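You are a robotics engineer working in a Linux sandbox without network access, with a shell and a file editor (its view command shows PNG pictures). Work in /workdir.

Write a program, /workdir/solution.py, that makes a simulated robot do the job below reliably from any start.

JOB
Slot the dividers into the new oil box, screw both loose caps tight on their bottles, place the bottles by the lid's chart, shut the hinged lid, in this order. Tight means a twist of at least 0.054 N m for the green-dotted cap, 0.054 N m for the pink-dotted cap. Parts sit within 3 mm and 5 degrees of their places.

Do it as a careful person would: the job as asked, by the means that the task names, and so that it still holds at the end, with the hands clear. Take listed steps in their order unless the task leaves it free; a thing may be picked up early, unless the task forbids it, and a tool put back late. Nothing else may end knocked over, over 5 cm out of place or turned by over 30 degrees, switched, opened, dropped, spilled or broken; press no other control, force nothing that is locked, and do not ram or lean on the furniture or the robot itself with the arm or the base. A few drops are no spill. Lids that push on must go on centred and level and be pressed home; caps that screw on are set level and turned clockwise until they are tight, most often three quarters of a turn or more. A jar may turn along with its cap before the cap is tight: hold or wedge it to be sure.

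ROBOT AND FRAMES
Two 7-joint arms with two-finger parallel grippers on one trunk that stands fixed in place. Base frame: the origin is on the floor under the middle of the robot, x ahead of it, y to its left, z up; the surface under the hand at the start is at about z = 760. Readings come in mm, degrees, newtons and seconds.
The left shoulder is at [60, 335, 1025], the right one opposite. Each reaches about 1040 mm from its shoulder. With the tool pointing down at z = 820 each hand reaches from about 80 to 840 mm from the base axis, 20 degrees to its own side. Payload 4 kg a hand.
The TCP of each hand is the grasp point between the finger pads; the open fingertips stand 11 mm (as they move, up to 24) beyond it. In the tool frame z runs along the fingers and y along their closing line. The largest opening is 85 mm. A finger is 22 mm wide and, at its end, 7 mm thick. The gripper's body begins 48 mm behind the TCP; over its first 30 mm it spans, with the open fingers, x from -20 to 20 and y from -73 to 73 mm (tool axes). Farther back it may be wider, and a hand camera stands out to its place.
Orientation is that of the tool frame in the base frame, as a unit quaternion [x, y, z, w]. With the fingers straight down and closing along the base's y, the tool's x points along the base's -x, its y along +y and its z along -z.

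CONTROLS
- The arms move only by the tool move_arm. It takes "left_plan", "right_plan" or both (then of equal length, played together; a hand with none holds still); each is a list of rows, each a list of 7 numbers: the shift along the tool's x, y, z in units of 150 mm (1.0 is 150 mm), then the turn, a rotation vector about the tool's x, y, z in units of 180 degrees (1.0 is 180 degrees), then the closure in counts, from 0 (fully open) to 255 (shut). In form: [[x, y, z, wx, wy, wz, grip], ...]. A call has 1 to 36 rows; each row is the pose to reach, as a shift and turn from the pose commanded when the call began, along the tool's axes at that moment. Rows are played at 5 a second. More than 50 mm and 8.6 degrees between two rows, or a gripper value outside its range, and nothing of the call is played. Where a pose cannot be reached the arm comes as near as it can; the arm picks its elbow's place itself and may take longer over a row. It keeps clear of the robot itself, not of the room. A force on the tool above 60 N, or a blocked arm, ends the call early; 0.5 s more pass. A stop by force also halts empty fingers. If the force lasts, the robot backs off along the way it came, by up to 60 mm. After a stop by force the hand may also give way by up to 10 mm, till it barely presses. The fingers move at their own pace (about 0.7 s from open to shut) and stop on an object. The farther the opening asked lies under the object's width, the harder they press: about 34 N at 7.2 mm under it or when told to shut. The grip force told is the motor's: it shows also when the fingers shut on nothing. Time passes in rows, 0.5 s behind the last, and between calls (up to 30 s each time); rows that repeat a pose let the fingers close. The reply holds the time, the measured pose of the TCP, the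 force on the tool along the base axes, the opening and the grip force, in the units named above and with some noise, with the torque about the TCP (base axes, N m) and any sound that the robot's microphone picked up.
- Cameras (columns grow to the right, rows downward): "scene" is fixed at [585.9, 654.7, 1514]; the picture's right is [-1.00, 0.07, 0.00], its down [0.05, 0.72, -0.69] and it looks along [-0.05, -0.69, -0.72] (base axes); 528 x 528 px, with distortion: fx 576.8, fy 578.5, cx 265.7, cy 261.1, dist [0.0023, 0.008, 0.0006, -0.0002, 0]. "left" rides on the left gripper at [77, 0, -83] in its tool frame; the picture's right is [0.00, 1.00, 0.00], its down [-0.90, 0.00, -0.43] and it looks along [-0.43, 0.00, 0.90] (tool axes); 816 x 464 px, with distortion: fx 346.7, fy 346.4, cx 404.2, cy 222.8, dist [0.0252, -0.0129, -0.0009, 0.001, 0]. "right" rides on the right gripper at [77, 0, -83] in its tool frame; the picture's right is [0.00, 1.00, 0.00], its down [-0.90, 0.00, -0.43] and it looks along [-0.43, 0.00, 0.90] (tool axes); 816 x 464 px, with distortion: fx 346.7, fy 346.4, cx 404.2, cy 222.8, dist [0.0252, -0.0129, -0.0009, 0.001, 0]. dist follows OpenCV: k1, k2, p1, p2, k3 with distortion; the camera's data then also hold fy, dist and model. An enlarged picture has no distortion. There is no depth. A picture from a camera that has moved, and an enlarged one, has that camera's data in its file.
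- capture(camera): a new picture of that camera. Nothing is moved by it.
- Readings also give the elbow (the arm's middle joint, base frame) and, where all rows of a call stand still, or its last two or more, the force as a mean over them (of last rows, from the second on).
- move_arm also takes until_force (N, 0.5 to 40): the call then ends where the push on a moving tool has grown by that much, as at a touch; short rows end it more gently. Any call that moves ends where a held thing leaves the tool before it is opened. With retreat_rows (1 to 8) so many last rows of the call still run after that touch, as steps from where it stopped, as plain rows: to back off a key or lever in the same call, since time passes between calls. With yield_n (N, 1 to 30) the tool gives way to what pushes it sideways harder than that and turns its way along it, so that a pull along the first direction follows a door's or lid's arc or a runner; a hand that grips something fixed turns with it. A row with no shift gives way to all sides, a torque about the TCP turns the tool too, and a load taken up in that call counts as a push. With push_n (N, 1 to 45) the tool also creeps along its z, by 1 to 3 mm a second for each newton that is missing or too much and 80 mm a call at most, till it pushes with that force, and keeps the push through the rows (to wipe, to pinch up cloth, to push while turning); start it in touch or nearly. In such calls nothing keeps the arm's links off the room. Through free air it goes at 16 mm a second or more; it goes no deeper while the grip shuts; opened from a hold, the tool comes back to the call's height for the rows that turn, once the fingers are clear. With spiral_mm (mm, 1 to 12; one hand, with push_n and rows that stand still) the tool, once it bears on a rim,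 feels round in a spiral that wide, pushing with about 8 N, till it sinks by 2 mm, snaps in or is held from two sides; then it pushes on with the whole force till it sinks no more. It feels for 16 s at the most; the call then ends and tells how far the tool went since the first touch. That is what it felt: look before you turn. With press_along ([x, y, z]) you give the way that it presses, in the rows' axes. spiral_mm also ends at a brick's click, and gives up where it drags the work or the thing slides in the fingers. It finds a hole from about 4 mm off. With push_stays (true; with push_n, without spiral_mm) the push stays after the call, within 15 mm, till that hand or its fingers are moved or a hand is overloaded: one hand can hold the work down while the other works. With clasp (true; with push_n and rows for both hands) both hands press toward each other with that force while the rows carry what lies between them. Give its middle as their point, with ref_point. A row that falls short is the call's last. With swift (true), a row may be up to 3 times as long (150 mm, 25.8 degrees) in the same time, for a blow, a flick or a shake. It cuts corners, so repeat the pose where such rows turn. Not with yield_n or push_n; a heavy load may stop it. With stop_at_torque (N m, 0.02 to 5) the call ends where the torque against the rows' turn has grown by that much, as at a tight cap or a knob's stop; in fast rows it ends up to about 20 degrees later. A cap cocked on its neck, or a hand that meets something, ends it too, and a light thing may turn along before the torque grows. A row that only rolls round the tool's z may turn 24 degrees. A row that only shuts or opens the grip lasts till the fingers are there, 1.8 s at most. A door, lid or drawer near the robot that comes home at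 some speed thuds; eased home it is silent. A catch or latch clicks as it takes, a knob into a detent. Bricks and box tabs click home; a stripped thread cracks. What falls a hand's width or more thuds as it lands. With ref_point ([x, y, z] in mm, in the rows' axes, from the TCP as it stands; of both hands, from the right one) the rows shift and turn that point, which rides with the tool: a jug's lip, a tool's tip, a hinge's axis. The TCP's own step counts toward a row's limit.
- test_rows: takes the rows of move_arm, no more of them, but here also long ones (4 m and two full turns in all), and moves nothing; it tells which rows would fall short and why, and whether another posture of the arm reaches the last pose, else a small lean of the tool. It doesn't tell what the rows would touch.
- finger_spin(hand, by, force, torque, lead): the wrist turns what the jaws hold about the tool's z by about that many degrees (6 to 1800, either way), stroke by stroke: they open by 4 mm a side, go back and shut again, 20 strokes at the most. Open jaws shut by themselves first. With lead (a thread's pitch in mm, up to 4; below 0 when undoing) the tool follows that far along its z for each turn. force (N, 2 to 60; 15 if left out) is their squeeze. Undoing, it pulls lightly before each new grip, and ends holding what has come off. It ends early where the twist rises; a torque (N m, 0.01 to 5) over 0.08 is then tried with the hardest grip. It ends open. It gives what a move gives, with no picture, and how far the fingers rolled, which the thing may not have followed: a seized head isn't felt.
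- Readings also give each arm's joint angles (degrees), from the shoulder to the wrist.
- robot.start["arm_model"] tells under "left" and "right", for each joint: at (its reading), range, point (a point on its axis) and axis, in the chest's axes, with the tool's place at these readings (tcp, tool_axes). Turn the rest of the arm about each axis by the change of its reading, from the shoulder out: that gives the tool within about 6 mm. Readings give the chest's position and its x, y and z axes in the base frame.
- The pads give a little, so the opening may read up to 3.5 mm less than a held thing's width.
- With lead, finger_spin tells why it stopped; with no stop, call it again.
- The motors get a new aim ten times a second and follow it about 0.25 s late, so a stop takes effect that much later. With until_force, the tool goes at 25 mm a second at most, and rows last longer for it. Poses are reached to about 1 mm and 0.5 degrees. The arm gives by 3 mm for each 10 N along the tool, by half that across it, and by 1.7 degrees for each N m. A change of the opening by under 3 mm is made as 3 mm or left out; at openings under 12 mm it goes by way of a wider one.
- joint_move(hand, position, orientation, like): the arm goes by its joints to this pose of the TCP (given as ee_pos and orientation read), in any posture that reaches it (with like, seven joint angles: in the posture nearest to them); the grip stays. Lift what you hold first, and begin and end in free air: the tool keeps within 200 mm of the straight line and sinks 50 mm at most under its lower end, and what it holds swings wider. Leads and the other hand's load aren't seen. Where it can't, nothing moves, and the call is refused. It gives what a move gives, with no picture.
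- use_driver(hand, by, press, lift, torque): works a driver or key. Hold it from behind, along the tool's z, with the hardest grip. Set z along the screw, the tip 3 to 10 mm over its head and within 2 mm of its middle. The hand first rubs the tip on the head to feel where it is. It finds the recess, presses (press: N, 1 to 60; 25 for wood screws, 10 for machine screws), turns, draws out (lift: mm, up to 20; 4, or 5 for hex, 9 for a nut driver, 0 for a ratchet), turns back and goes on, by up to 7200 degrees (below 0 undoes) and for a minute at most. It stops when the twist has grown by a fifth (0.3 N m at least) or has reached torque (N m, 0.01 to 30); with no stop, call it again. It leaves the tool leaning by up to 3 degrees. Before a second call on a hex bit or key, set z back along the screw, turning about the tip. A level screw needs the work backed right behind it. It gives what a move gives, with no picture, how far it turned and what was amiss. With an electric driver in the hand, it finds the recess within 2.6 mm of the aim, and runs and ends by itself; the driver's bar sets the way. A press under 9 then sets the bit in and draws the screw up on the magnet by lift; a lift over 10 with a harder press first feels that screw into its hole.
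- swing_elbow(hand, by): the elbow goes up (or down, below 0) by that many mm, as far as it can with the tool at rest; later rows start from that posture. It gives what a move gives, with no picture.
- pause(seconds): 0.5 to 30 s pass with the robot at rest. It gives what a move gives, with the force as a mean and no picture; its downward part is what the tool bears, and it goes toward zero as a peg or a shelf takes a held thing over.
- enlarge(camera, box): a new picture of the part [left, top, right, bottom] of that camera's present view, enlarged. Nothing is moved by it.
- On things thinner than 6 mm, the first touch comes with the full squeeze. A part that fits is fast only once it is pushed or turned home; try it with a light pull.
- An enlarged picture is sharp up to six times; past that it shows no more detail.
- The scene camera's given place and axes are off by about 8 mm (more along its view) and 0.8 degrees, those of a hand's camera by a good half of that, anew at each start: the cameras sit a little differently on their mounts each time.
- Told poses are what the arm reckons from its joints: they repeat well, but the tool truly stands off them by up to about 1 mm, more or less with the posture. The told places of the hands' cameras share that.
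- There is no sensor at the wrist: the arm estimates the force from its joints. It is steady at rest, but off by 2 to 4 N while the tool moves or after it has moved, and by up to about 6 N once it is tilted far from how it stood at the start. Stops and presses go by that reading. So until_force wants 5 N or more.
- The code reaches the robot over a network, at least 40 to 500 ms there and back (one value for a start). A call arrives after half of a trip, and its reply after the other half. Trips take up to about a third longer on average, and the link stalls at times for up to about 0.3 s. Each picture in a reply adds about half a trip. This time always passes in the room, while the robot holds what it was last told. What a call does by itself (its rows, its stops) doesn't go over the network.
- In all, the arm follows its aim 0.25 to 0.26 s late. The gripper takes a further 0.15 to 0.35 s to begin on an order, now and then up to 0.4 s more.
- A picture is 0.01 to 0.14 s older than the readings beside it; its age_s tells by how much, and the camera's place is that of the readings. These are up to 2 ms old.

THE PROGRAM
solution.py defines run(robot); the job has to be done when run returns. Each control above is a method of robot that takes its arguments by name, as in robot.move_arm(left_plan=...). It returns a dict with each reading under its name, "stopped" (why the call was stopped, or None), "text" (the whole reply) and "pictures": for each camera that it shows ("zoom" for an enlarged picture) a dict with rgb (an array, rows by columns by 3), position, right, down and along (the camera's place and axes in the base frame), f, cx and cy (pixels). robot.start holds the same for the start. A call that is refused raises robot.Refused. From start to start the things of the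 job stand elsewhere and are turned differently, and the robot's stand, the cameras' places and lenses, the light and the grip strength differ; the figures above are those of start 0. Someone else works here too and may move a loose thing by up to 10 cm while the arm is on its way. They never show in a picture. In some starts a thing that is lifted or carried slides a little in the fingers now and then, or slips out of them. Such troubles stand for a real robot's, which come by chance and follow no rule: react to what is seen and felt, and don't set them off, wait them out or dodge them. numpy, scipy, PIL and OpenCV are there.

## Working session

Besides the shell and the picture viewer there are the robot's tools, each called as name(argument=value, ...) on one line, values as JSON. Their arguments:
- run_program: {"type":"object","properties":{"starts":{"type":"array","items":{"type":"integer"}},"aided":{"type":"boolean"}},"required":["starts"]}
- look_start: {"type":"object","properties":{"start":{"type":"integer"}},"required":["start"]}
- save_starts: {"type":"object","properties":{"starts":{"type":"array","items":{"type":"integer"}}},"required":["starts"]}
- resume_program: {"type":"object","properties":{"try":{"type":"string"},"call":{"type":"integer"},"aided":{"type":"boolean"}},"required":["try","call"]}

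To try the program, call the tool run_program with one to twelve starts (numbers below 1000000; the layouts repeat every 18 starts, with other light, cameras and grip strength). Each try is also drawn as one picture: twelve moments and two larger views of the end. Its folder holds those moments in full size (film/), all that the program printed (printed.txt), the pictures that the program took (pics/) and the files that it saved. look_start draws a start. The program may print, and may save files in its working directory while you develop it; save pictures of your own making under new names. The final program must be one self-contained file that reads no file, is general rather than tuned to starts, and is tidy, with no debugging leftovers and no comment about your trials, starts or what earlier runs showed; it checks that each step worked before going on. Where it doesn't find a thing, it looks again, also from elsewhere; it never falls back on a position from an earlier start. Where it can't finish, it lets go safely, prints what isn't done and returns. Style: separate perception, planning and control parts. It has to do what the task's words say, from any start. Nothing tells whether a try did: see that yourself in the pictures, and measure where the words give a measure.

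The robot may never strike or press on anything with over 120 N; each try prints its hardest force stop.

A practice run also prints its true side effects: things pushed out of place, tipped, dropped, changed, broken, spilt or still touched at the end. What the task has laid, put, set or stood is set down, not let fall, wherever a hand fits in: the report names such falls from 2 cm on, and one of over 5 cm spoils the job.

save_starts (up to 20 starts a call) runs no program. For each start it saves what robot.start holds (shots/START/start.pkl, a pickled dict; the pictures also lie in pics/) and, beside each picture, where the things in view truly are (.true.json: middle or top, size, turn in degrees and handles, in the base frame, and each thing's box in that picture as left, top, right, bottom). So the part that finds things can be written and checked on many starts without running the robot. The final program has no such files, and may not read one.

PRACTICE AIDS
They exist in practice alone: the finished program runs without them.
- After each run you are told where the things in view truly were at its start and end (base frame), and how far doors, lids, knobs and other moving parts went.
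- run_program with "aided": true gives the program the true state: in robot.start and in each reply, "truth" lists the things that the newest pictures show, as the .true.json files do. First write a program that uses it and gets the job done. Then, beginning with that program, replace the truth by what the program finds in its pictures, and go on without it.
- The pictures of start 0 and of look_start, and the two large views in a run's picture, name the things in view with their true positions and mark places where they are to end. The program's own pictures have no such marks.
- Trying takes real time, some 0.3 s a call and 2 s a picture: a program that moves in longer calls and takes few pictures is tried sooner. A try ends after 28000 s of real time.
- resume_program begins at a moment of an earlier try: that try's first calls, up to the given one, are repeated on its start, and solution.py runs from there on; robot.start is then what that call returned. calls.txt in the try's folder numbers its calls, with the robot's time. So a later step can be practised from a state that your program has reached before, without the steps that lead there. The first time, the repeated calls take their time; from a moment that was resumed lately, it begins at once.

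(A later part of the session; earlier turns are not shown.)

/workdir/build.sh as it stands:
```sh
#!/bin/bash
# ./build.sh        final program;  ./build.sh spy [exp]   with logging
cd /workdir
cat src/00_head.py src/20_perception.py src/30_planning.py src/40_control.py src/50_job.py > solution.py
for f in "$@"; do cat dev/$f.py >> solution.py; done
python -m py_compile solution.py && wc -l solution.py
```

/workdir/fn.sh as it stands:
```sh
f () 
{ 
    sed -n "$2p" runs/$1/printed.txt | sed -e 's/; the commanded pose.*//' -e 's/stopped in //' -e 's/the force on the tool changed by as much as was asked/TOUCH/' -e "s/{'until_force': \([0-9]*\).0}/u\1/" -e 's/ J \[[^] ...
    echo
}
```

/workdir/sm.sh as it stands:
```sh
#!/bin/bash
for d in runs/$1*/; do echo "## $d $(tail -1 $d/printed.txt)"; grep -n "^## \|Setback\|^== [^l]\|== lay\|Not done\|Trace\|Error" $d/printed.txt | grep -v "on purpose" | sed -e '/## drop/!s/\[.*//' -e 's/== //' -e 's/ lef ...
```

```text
truly, at the end (base frame, mm): long divider middle [539.0, -2.0, 790.0], turned 0.0 degrees; short divider middle [559.0, -21.0, 790.0], turned -90.0 degrees; long divider middle [540.0, -39.0, 790.0], turned 0.0 degrees; short divider middle [519.0, -21.0, 790.0], turned 90.0 degrees; patchouli oil bottle middle [553.0, 145.0, 799.0], turned 27.0 degrees; lime oil bottle middle [454.0, 101.0, 797.0], turned 180.0 degrees; clove oil bottle middle [610.0, 105.0, 799.0], turned -91.0 degrees; jasmine oil bottle middle [637.0, 337.0, 790.0], turned -25.0 degrees; chamomile oil bottle middle [587.0, 302.0, 790.0], turned -52.0 degrees; rose oil bottle middle [490.0, 159.0, 797.0], turned -80.0 degrees; pepper oil bottle middle [550.0, 101.0, 799.0], turned -93.0 degrees; mandarin oil bottle middle [469.0, 216.0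, 799.0], turned 93.0 degrees; juniper oil bottle middle [610.0, 159.0, 799.0], turned -69.0 degrees; green-dotted cap middle [415.0, 78.0, 778.0], turned -42.0 degrees; pink-dotted cap middle [424.0, 184.0, 778.0], turned 54.0 degrees; hinged lid middle [652.0, -20.0, 868.0], turned to 108.0 degrees (shut 0.0, open 108.0)
truly, parts that move: hinged lid turns from 0 (shut) to 108 (open) degrees: 108 at the start, 108 to 108 on the way, 108 at the end
                                                                                                                                                                                                                                                                                                                                                                                                                                                                                                                                                                                                                                                                                                                                                                                                                                                                                                                                                                                                                                                                                                                                                                                                                                                                                                                                                                                                                                                                                                                                                                                                                                                                                                                                                                                                                                                                                                                                                                                                                     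                                                                                                                                                                                                                                                                                                                                                                                                                                                                                                                                                           
END t 418.3 cpu 27

start 830: the program ran to its end; ended at 607 s after 356 calls; force stops 0; side effects: none; picture: runs/039_start830/film.png
truly, at the start (base frame, mm): long divider middle [560.0, -215.0, 785.0], turned -90.0 degrees; short divider middle [460.0, -215.0, 785.0], turned -90.0 degrees; long divider middle [510.0, -215.0, 785.0], turned -90.0 degrees; short divider middle [410.0, -215.0, 785.0], turned -90.0 degrees; patchouli oil bottle middle [493.0, 156.0, 799.0], turned -98.0 degrees; lime oil bottle middle [428.0, 116.0, 797.0], turned 76.0 degrees; clove oil bottle middle [560.0, 105.0, 799.0], turned -91.0 degrees; jasmine oil bottle middle [563.0, 301.0, 790.0], turned -167.0 degrees; chamomile oil bottle middle [511.0, 247.0, 799.0], turned 52.0 degrees; rose oil bottle middle [440.0, 159.0, 797.0], turned -80.0 degrees; pepper oil bottle middle [493.0, 109.0, 799.0], turned 74.0 degrees; mandarin oil bottle middle [404.0, 236.0, 799.0], turned -19.0 degrees; juniper oil bottle middle [560.0, 159.0, 799.0], turned -69.0 degrees; green-dotted cap middle [370.0, 121.0, 778.0], turned 88.0 degrees; pink-dotted cap middle [325.0, 175.0, 769.0], turned 152.0 degrees; hinged lid middle [603.0,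 -20.0, 868.0], turned to 108.0 degrees (shut 0.0, open 108.0)
truly, at the end (base frame, mm): long divider middle [490.0, -2.0, 790.0], turned 0.0 degrees; short divider middle [470.0, -20.0, 790.0], turned 90.0 degrees; long divider middle [490.0, -39.0, 790.0], turned 0.0 degrees; short divider middle [510.0, -21.0, 790.0], turned 90.0 degrees; patchouli oil bottle middle [493.0, 156.0, 799.0], turned -98.0 degrees; lime oil bottle middle [428.0, 116.0, 797.0], turned 76.0 degrees; clove oil bottle middle [560.0, 105.0, 799.0], turned -91.0 degrees; jasmine oil bottle middle [563.0, 301.0, 790.0], turned -167.0 degrees; chamomile oil bottle middle [511.0, 247.0, 799.0], turned 51.0 degrees; rose oil bottle middle [440.0, 159.0, 797.0], turned -80.0 degrees; pepper oil bottle middle [493.0, 109.0, 799.0], turned 74.0 degrees; mandarin oil bottle middle [404.0, 236.0, 799.0], turned -19.0 degrees; juniper oil bottle middle [560.0, 159.0, 799.0], turned -69.0 degrees; green-dotted cap middle [370.0, 121.0, 778.0], turned 88.0 degrees; pink-dotted cap middle [325.0, 175.0, 769.0], turned 152.0 degrees; hinged lid middle [603.0, -20.0, 868.0], turned to 108.0 degrees (shut 0.0, open 108.0)
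truly, parts that move: hinged lid turns from 0 (shut) to 108 (open) degrees: 108 at the start, 108 to 108 on the way, 108 at the end
                                                                                                                                                                                                                                                                                                                                                                                                                                                                                                                                                                                                                                                                                                                                                                                                                                                                                                                                                                                                                                                                                                                                                                                                                                                                                                                                                                                                                                                                                                                                                                                                                                                                                                                                                                                                                                                                                                                                                                                                                                                                                                                                                                                                                                                                                                                                                          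                                                                                                                                                                                                                      
END t 606.6 cpu 56

start 831: the program ran to its end; ended at 569 s after 354 calls; force stops 0; side effects: none; picture: runs/039_start831/film.png
truly, at the start (base frame, mm): long divider middle [610.0, -215.0, 785.0], turned -90.0 degrees; short divider middle [510.0, -215.0, 785.0], turned -90.0 degrees; long divider middle [560.0, -215.0, 785.0], turned -90.0 degrees; short divider middle [460.0, -215.0, 785.0], turned -90.0 degrees; patchouli oil bottle middle [550.0, 163.0, 799.0], turned -115.0 degrees; lime oil bottle middle [486.0, 74.0, 797.0], turned 103.0 degrees; clove oil bottle middle [593.0, 120.0, 799.0], turned 85.0 degrees; jasmine oil bottle middle [617.0, 253.0, 799.0], turned -33.0 degrees; chamomile oil bottle middle [550.0, 217.0, 799.0], turned -67.0 degrees; rose oil bottle middle [490.0, 159.0, 797.0], turned -80.0 degrees; pepper oil bottle middle [550.0, 101.0, 799.0], turned -93.0 degrees; mandarin oil bottle middle [470.0, 240.0, 799.0], turned -171.0 degrees; juniper oil bottle middle [634.0, 169.0, 799.0], turned -18.0 degrees; green-dotted cap middle [441.0, 3.0, 778.0], turned -69.0 degrees; pink-dotted cap middle [433.0, 159.0, 778.0], turned -90.0 degrees; hinged lid middle [653.0, -20.0, 868.0], turned to 108.0 degrees (shut 0.0, open 108.0)
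truly, at the end (base frame, mm): long divider middle [540.0, -2.0, 790.0], turned 0.0 degrees; short divider middle [559.0, -20.0, 790.0], turned -90.0 degrees; long divider middle [540.0, -39.0, 790.0], turned -180.0 degrees; short divider middle [520.0, -21.0, 790.0], turned -90.0 degrees; patchouli oil bottle middle [550.0, 163.0, 799.0], turned -115.0 degrees; lime oil bottle middle [486.0, 74.0, 797.0], turned 103.0 degrees; clove oil bottle middle [593.0, 120.0, 799.0], turned 85.0 degrees; jasmine oil bottle middle [617.0, 253.0, 799.0], turned -33.0 degrees; chamomile oil bottle middle [550.0, 217.0, 799.0], turned -67.0 degrees; rose oil bottle middle [490.0, 159.0, 797.0], turned -80.0 degrees; pepper oil bottle middle [550.0, 101.0, 799.0], turned -93.0 degrees; mandarin oil bottle middle [470.0, 240.0, 799.0], turned -171.0 degrees; juniper oil bottle middle [634.0, 169.0, 799.0], turned -18.0 degrees; green-dotted cap middle [441.0, 3.0, 778.0], turned -69.0 degrees; pink-dotted cap middle [433.0, 159.0, 778.0], turned -90.0 degrees; hinged lid middle [652.0, -20.0, 868.0], turned to 108.0 degrees (shut 0.0, open 108.0)
truly, parts that move: hinged lid turns from 0 (shut) to 108 (open) degrees: 108 at the start, 108 to 108 on the way, 108 at the end
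                                                                                                                                                                                                                                                                                                                                                                                                                                                                                                                                                                                                                                                                                                                                                                                                                                                                                                                                                                                                                                                                                                                                                                                                                                                                                                                                                                                                                                                                                                                                                                                                                                                                                                                                                                                                                                                                                                                                                                                                                                                                                                                                                                                                                                                                                                                                                                                                                                                                                                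                                                                                
END t 568.9 cpu 54

start 832: the program ran to its end; ended at 438 s after 273 calls; force stops 0; side effects: none; picture: runs/039_start832/film.png
truly, at the start (base frame, mm): long divider middle [610.0, -115.0, 785.0], turned -90.0 degrees; short divider middle [510.0, -115.0, 785.0], turned -90.0 degrees; long divider middle [560.0, -115.0, 785.0], turned -90.0 degrees; short divider middle [460.0, -115.0, 785.0], turned -90.0 degrees; patchouli oil bottle middle [550.0, 263.0, 799.0], turned -115.0 degrees; lime oil bottle middle [497.0, 190.0, 797.0], turned 24.0 degrees; clove oil bottle middle [610.0, 205.0, 799.0], turned -91.0 degrees; jasmine oil bottle middle [654.0, 397.0, 773.0], turned -168.0 degrees; chamomile oil bottle middle [550.0, 317.0, 799.0], turned -67.0 degrees; rose oil bottle middle [490.0, 259.0, 797.0], turned -80.0 degrees; pepper oil bottle middle [550.0, 201.0, 799.0], turned -93.0 degrees; mandarin oil bottle middle [402.0, 337.0, 799.0], turned -60.0 degrees; juniper oil bottle middle [610.0, 259.0, 799.0], turned -69.0 degrees; green-dotted cap middle [379.0, 178.0, 769.0], turned -62.0 degrees; pink-dotted cap middle [381.0, 279.0, 769.0], turned 157.0 degrees; hinged lid middle [653.0, 80.0, 868.0], turned to 108.0 degrees (shut 0.0, open 108.0)
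truly, at the end (base frame, mm): long divider middle [540.0, 61.0, 790.0], turned 0.0 degrees; short divider middle [560.0, 80.0, 790.0], turned -90.0 degrees; long divider middle [540.0, 98.0, 790.0], turned 0.0 degrees; short divider middle [521.0, 80.0, 790.0], turned -90.0 degrees; patchouli oil bottle middle [550.0, 263.0, 799.0], turned -115.0 degrees; lime oil bottle middle [497.0, 190.0, 797.0], turned 24.0 degrees; clove oil bottle middle [610.0, 205.0, 799.0], turned -91.0 degrees; jasmine oil bottle middle [654.0, 397.0, 773.0], turned -168.0 degrees; chamomile oil bottle middle [550.0, 317.0, 799.0], turned -67.0 degrees; rose oil bottle middle [490.0, 259.0, 797.0], turned -80.0 degrees; pepper oil bottle middle [550.0, 201.0, 799.0], turned -93.0 degrees; mandarin oil bottle middle [402.0, 337.0, 799.0], turned -59.0 degrees; juniper oil bottle middle [610.0, 259.0, 799.0], turned -69.0 degrees; green-dotted cap middle [379.0, 178.0, 769.0], turned -62.0 degrees; pink-dotted cap middle [381.0, 279.0, 769.0], turned 157.0 degrees; hinged lid middle [653.0, 80.0, 868.0], turned to 108.0 degrees (shut 0.0, open 108.0)
truly, parts that move: hinged lid turns from 0 (shut) to 108 (open) degrees: 108 at the start, 108 to 108 on the way, 108 at the end
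                                                                                                                                                                                                                                                                                                                                                                                                                                                                                                                                                                                                                                                                                                                                                                                                                                                                                                                                                                                                                                                                                                                                                                                                                                                                                                                                                                                                                                                                                                                                                                                                                                                                                                                                                                                                                                                                                                                                                                                                                                                                                                                                                                                                                                                                                                                                                                                                                                                                                                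                                                                                
END t 438.3 cpu 37

start 833: the program ran to its end; ended at 620 s after 342 calls; force stops 0; side effects: none; picture: runs/039_start833/film.png
truly, at the start (base frame, mm): long divider middle [710.0, -165.0, 785.0], turned -90.0 degrees; short divider middle [610.0, -165.0, 785.0], turned -90.0 degrees; long divider middle [660.0, -165.0, 785.0], turned -90.0 degrees; short divider middle [560.0, -165.0, 785.0], turned -90.0 degrees; patchouli oil bottle middle [650.0, 213.0, 799.0], turned -115.0 degrees; lime oil bottle middle [587.0, 140.0, 797.0], turned -163.0 degrees; clove oil bottle middle [710.0, 155.0, 799.0], turned -91.0 degrees; jasmine oil bottle middle [730.0, 343.0, 772.0], turned -1.0 degrees; chamomile oil bottle middle [651.0, 298.0, 799.0], turned -112.0 degrees; rose oil bottle middle [590.0, 209.0, 797.0], turned -80.0 degrees; pepper oil bottle middle [637.0, 171.0, 799.0], turned -1.0 degrees; mandarin oil bottle middle [567.0, 303.0, 799.0], turned 28.0 degrees; juniper oil bottle middle [704.0, 223.0, 799.0], turned -116.0 degrees; green-dotted cap middle [504.0, 127.0, 778.0], turned -27.0 degrees; pink-dotted cap middle [475.0, 236.0, 770.0], turned 88.0 degrees; hinged lid middle [753.0, 30.0, 868.0], turned to 108.0 degrees (shut 0.0, open 108.0)
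truly, at the end (base frame, mm): long divider middle [641.0, 48.0, 790.0], turned 180.0 degrees; short divider middle [661.0, 30.0, 790.0], turned 90.0 degrees; long divider middle [641.0, 11.0, 790.0], turned 0.0 degrees; short divider middle [621.0, 30.0, 790.0], turned 90.0 degrees; patchouli oil bottle middle [650.0, 213.0, 799.0], turned -115.0 degrees; lime oil bottle middle [587.0, 140.0, 797.0], turned -163.0 degrees; clove oil bottle middle [710.0, 155.0, 799.0], turned -91.0 degrees; jasmine oil bottle middle [730.0, 343.0, 772.0], turned -1.0 degrees; chamomile oil bottle middle [651.0, 298.0, 799.0], turned -111.0 degrees; rose oil bottle middle [590.0, 209.0, 797.0], turned -80.0 degrees; pepper oil bottle middle [637.0, 171.0, 799.0], turned -1.0 degrees; mandarin oil bottle middle [567.0, 303.0, 799.0], turned 28.0 degrees; juniper oil bottle middle [704.0, 223.0, 799.0], turned -116.0 degrees; green-dotted cap middle [504.0, 127.0, 778.0], turned -27.0 degrees; pink-dotted cap middle [475.0, 236.0, 770.0], turned 88.0 degrees; hinged lid middle [753.0, 30.0, 868.0], turned to 108.0 degrees (shut 0.0, open 108.0)
truly, parts that move: hinged lid turns from 0 (shut) to 108 (open) degrees: 108 at the start, 108 to 108 on the way, 108 at the end
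                                                                                                                                                                                                                                                                                                                                                                                                                                                                                                                                                                                                                                                                                                                                                                                                                                                                                                                                                                                                                                                                                                                                                                                                                                                                                                                                                                                                                                                                                                                                                                                                                                                                                                                                                                                                                                                                                                                                                                                                                                                                                                                                                                                                                                                                                                                                                                                                                                                                                                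                                                                                
END t 620.0 cpu 46

start 834: the program ran to its end; ended at 897 s after 482 calls; force stops 0; side effects: none; picture: runs/039_start834/film.png
truly, at the start (base frame, mm): long divider middle [560.0, -165.0, 785.0], turned -90.0 degrees; short divider middle [460.0, -165.0, 785.0], turned -90.0 degrees; long divider middle [510.0, -165.0, 785.0], turned -90.0 degrees; short divider middle [410.0, -165.0, 785.0], turned -90.0 degrees; patchouli oil bottle middle [500.0, 213.0, 799.0], turned -115.0 degrees; lime oil bottle middle [439.0, 139.0, 797.0], turned -81.0 degrees; clove oil bottle middle [556.0, 136.0, 799.0], turned 137.0 degrees; jasmine oil bottle middle [537.0, 380.0, 790.0], turned -19.0 degrees; chamomile oil bottle middle [532.0, 272.0, 799.0], turned 95.0 degrees; rose oil bottle middle [416.0, 198.0, 797.0], turned -80.0 degrees; pepper oil bottle middle [497.0, 122.0, 799.0], turned 68.0 degrees; mandarin oil bottle middle [399.0, 246.0, 799.0], turned -11.0 degrees; juniper oil bottle middle [587.0, 228.0, 799.0], turned 14.0 degrees; green-dotted cap middle [352.0, 141.0, 778.0], turned 115.0 degrees; pink-dotted cap middle [329.0, 227.0, 769.0], turned -104.0 degrees; hinged lid middle [603.0, 30.0, 868.0], turned to 108.0 degrees (shut 0.0, open 108.0)
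truly, at the end (base frame, mm): long divider middle [485.0, 49.0, 790.0], turned 6.0 degrees; short divider middle [507.0, 33.0, 790.0], turned -84.0 degrees; long divider middle [489.0, 13.0, 790.0], turned 6.0 degrees; short divider middle [467.0, 29.0, 790.0], turned 95.0 degrees; patchouli oil bottle middle [500.0, 213.0, 799.0], turned -115.0 degrees; lime oil bottle middle [439.0, 139.0, 797.0], turned -81.0 degrees; clove oil bottle middle [556.0, 136.0, 799.0], turned 137.0 degrees; jasmine oil bottle middle [537.0, 380.0, 790.0], turned -19.0 degrees; chamomile oil bottle middle [532.0, 272.0, 799.0], turned 95.0 degrees; rose oil bottle middle [416.0, 198.0, 797.0], turned -80.0 degrees; pepper oil bottle middle [497.0, 122.0, 799.0], turned 68.0 degrees; mandarin oil bottle middle [399.0, 246.0, 799.0], turned -11.0 degrees; juniper oil bottle middle [587.0, 228.0, 799.0], turned 14.0 degrees; green-dotted cap middle [352.0, 141.0, 778.0], turned 115.0 degrees; pink-dotted cap middle [329.0, 227.0, 769.0], turned -104.0 degrees; hinged lid middle [599.0, 42.0, 868.0], turned to 108.0 degrees (shut 0.0, open 108.0)
truly, parts that move: hinged lid turns from 0 (shut) to 108 (open) degrees: 108 at the start, 105.8 to 108 on the way, 108 at the end
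                                                                                                                                                                                                                                                                                                                                                                                                                                                                                                                                                                                                                                                                                                                                                                                                                                                                                                                                                                                                                                                                                                                                                                                                                                                                                                                                                                                                                                                                                                                                                                                                                                                                                                                                                                                                                                                                                                                                                                                                                                                                                                                                                                                                                                                                                                                                                                                                                                                                                                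                                                                                
END t 896.6 cpu 74
```

```bash
cd /workdir; ./sm.sh 039 | grep -v "Not done  [sp][chl][ura][erc]" | cut -c1-230
```

```text
## runs/039_start820/ END t 595.8 cpu 57
 D122
   !75 ## drop 99 [('l', [36, -168, 8], 66)] -> lay_flat div122
   !126 ## drop 92 [('l', [-15, -158, 10], 55)] -> lay_flat div121 D122 turn_on_edge div122
   !297 ## stood -> lay_flat div122 turn_on_edge div122 D122 D113 D113
   !532 Not done  shutting the lid ->
## runs/039_start822/ END t 723.1 cpu 62

   !79 ## stood -> D122 lay_flat div122
   !166 ## drop 39 [] -> lay_flat div113 turn_on_edge div122 D122 D113 D113
   !370 ## drop 95 [] -> lay_flat div113 turn_on_edge div113
   !465 Setback  the jaws closed to 0 mm on a thing 31 mm wide -> turn_on_edge div113 D113
   !565 Not done  shutting the lid ->
## runs/039_start826/ END t 418.3 cpu 27
 D122
   !110 ## drop 27 [] -> D122 D113
   !234 ## stood -> lay_flat div122
   !284 ## drop 113 [('s', [-143, -107, 1], 90)] -> turn_on_edge div113 D113
   !384 Not done  shutting the lid ->
## runs/039_start830/ END t 606.6 cpu 56
 D122 D122 D113
   !156 ## drop 105 [] ->
   !210 ## stood -> lay_flat div113
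   !258 Setback  the thing slipped out of the fingers -> lay_flat div113 turn_on_edge div113 D113 lay_flat div113 turn_on_edge div113 D113
   !528 Not done  shutting the lid ->
## runs/039_start831/ END t 568.9 cpu 54
 D122 D122
   !117 ## drop 115 [('l', [-9, -146, 10], 86)] -> lay_flat div120 turn_on_edge div122
   !238 ## stood -> lay_flat div113 turn_on_edge div122
   !337 ## drop 49 [('l', [-123, -89, 1], 90)] -> turn_on_edge div122 D122 D113 D113
   !518 Not done  shutting the lid ->
## runs/039_start832/ END t 438.3 cpu 37
 D122
   !76 ## drop 137 [('l', [28, -125, 18], 44)] -> lay_flat div116
   !126 ## drop 85 [('l', [-16, -137, 11], 54)] -> lay_flat div121 D122 turn_on_edge div122 D122 D113 D113
   !413 Not done  shutting the lid ->
## runs/039_start833/ END t 620.0 cpu 46
 D122
   !116 ## drop 24 [] -> D122 D113
   !195 ## drop 68 [('s', [-26, -178, 26], 180)] ->
   !247 ## stood -> lay_flat div113 turn_on_edge div113 D113 lay_flat div113 turn_on_edge div113 D113
   !510 Not done  shutting the lid ->
## runs/039_start834/ END t 896.6 cpu 74
 D122
   !74 ## drop 79 [('l', [37, -175, 8], 66)] -> lay_flat div122
   !175 ## drop 19 [('l', [-128, -142, 1], 90)] -> D122 square_up div122
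   !266 Setback  the thing slipped out of the fingers -> turn_on_edge div122 D122 lay_flat div122 turn_on_edge div122 D122 D113 square_up div113
   !599 ## stood -> lay_flat div113 turn_on_edge div113 D113
   !750 Not done  shutting the lid ->
```

```bash
cd /workdir; . ./fn.sh; f 039_start834 172,275 190 | grep -v "fit_divider\|shot"
```

```text
  r 136 move 3  [510.0, -165.6, 862.7] 90 0 -0 F [-2.3, -1.7, -1.9] w 12.0 0 t 255.0 
      TRUE long divider+ [510.0, -165.0, 785.0] -90.0 0
  r 138 move 1  [509.9, -165.5, 862.2] 90 0 0 F [-2.3, -1.7, -2.0] w 0.0 26 t 258.3 
## drop 19 [('l', [-128.0, -142.0, 1.0], 90)]
Setback: slipped (on purpose)
== let_go left
== let_go right
  r 139 move 2  [509.0, -165.0, 932.1] 90 0 -0 F [-1.4, -1.9, -0.4] w 0.0 26 t 259.5 
  r 140 move 15  [499.5, -460.7, 1049.5] -0 0 0 F [-0.4, -0.6, -0.1] w 0.0 26 t 263.2 
  r 141 move 14  [486.8, 14.5, 997.4] 90 1 -0 F [-0.7, -2.5, 0.2] w 0.0 27 t 266.8 
=> fit_box box[489.3, 29.4]@-0.11 0.0s
=> locate_box box[489.3, 29.4]@-0.11 0.0s
  r 144 move 6  [464.7, -171.1, 1040.6] 90 4 -1 F [-1.1, -0.8, -1.1] w 0.0 25 t 270.6 
  r 149 move 4  [585.6, -215.4, 1031.2] 90 14 10 F [-0.6, -1.0, 1.2] w 0.0 26 t 275.8 
=> find_dividers [div122[509.5, -165.6, 785.0]@90.0 r0 div113[459.7, -165.4, 785.0]@90.0 r0 div113[410.0, -165.4, 785.0]@90.0 r0 div122[361.0, -112.8, 770.5]@89.5 r-90] 2.5s
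  r 154 move 21  [451.4, -45.3, 1030.9] -68 21 4 F [0.1, -0.2, -2.0] w 0.0 26 t 286.6 
  r 155 move 4  [432.8, -20.5, 1023.1] -90 22 3 F [-0.4, -0.6, -0.5] w 0.0 26 t 288.2 
=> find_dividers [div122[509.5, -165.6, 785.0]@90.0 r0 div113[459.6, -165.8, 785.0]@90.0 r0 div113[410.0, -165.4, 785.0]@90.0 r0 div122[361.0, -112.8, 770.5]@89.4 r-90] 3.6s
  r 160 swin 0 {'hand': 'right', 'by': 29.493475239764848} [433.0, -20.5, 1023.3] -90 22 3 F [-0.2, 0.0, -1.3] w 0.0 26 t 297.0 
  r 161 move 20  [497.0, -141.4, 1023.1] 60 4 1 F [-1.7, 0.6, -0.5] w 23.9 0 t 301.8 
  r 162 move 8  [510.1, -165.2, 856.4] 90 -0 -0 F [-1.9, 0.1, -0.5] w 23.9 0 t 304.1 
  r 165 move 1  [509.4, -166.2, 834.5] 90 -0 -0 F [-1.1, -0.9, -0.3] w 23.9 0 t 306.8 
  r 166 move 5 u6 [508.9, -165.7, 812.0] 90 -0 -0 F [-1.0, -1.7, 1.1] w 23.9 0 t 308.6 
  r 167 move 1  [509.4, -165.8, 812.3] 90 -0 -0 F [-0.7, -1.7, 0.7] w 2.7 27 t 310.0 
      HELD r long divider [0.8, -0.5, 27.3] tilt 1
  r 168 move 1  [509.5, -165.7, 822.5] 90 -0 -0 F [-1.5, -1.5, 0.0] w 3.1 7 t 311.0 
  r 169 move 3  [509.3, -166.0, 862.1] 90 -0 -0 F [-0.3, -1.3, -1.9] w 2.7 26 t 312.4 
      HELD r long divider [1.0, 0.6, 37.1] tilt 1
      TRUE long divider+ [510.0, -165.0, 825.0] -90.0 1
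== insert div122[509.5, -165.6, 785.0]@90.0 r0
  r 170 move 26  [464.7, 48.1, 878.2] 180 -0 0 F [-0.3, -1.3, 1.1] w 2.7 27 t 318.4 
      HELD r long divider [0.7, -0.0, 37.2] tilt 1
      TRUE long divider+ [464.0, 48.0, 841.0] 0.0 1
=> fit_box box[490.0, 29.7]@-0.11 0.0s
=> end_offset [-1.18, 0.7, 0.0] 0.0s
  r 175 move 2  [491.7, 46.8, 877.9] 180 0 0 F [0.8, -0.5, 0.4] w 2.7 26 t 322.9 
      HELD r long divider [0.6, 0.3, 36.9] tilt 1
      TRUE long divider+ [491.0, 47.0, 841.0] 0.0 1
  r 176 move 1  [491.7, 47.2, 865.7] 180 -0 0 F [-1.1, -0.3, 1.7] w 2.7 27 t 323.8 
      HELD r long divider [0.7, -0.1, 36.7] tilt 1
      TRUE long divider+ [491.0, 47.0, 829.0] 0.0 1
  r 177 move 8 u5 [490.5, 48.1, 857.1] 180 -0 -0 F [-2.1, -1.0, 1.9] w 2.7 27 t 326.0 ["row 7 (right hand): TOUCH
      HELD r long divider [-1.4, -0.1, 36.1] tilt 7
      TRUE long divider+ [492.0, 48.0, 821.0] 0.0 7
  r 178 move 1  [491.1, 47.5, 877.6] 180 -0 -0 F [-1.5, -1.2, -0.1] w 2.7 27 t 326.9 
      HELD r long divider [-0.8, 0.5, 36.6] tilt 7
      TRUE long divider+ [492.0, 48.0, 841.0] 0.0 7
  r 179 move 3  [466.6, 47.2, 879.2] -180 0 -0 F [-1.4, -1.4, 0.4] w 2.7 27 t 328.3 
      HELD r long divider [-1.5, 0.7, 36.2] tilt 7
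      TRUE long divider+ [468.0, 48.0, 843.0] 0.0 7
=> fit_box box[491.1, 29.2]@-0.03 0.0s
=> end_offset [3.01, 0.11, -0.0] 0.0s
  r 184 move 3  [489.9, 47.2, 877.9] -180 0 -0 F [-1.0, -0.6, 0.1] w 2.7 27 t 333.0 
      HELD r long divider [-1.3, 0.7, 35.9] tilt 7
      TRUE long divider+ [491.0, 48.0, 842.0] 0.0 7
  r 185 move 1  [489.3, 47.4, 866.3] -180 0 -0 F [-1.8, -2.3, -1.2] w 2.7 26 t 334.0 
      HELD r long divider [-0.8, 0.5, 36.3] tilt 7
      TRUE long divider+ [490.0, 48.0, 830.0] 0.0 7
  r 186 move 8 u5 [489.1, 48.1, 854.1] -180 0 -0 F [-1.1, -1.1, 0.3] w 2.7 27 t 336.1 ["row 7 (right hand): TOUCH
      HELD r long divider [-1.0, -0.2, 36.1] tilt 7
      TRUE long divider+ [490.0, 48.0, 818.0] 0.0 7
  r 187 move 1  [489.2, 47.2, 879.6] -180 0 -0 F [0.1, -0.5, -1.0] w 3.1 27 t 337.1 
      HELD r long divider [-1.0, 0.7, 36.6] tilt 7
      TRUE long divider+ [490.0, 48.0, 843.0] 0.0 7
      TRUE hinged lid [597.0, 42.0, 870.0] 105.8 None
== square_up div122[509.5, -165.6, 785.0]@90.0 r0
  r 188 move 12  [479.0, -70.4, 836.9] 180 -0 0 F [-1.1, -1.1, -1.1] w 0.0 27 t 340.5 ['row 12 (right hand): the held thing left the tool
      TRUE long divider+ [483.0, -69.0, 785.0] 0.0 0
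      TRUE hinged lid [599.0, 42.0, 868.0] 108.0 None
Setback: the thing slipped out of the fingers
== let_go left
== let_go right
  r 189 move 2  [479.2, -70.7, 907.0] 180 -0 0 F [0.5, -2.0, -0.4] w 0.0 26 t 341.7 
  r 190 move 26  [499.9, -443.0, 1049.9] 8 -0 0 F [-1.1, -0.6, 0.4] w 0.0 25 t 347.7 
  r 191 move 1  [499.7, -459.6, 1050.1] -0 0 -0 F [-1.6, -0.3, -1.1] w 0.0 26 t 348.6 
  r 192 move 14  [490.2, 14.3, 997.1] 90 1 0 F [-0.1, -1.8, -0.2] w 0.0 26 t 352.2 
=> fit_box box[486.8, 30.7]@5.45 0.0s
=> locate_box box[486.8, 30.7]@5.45 0.0s
```

```bash
cd /workdir; ./build.sh; python dev/lint.py; cp solution.py old/solution_040.py; grep -n -i "truth\|open(\|pickle\|spy\|debug" solution.py | head
```

```text
2499 solution.py
undefined top self
undefined top self
long 0 trailing 0
```

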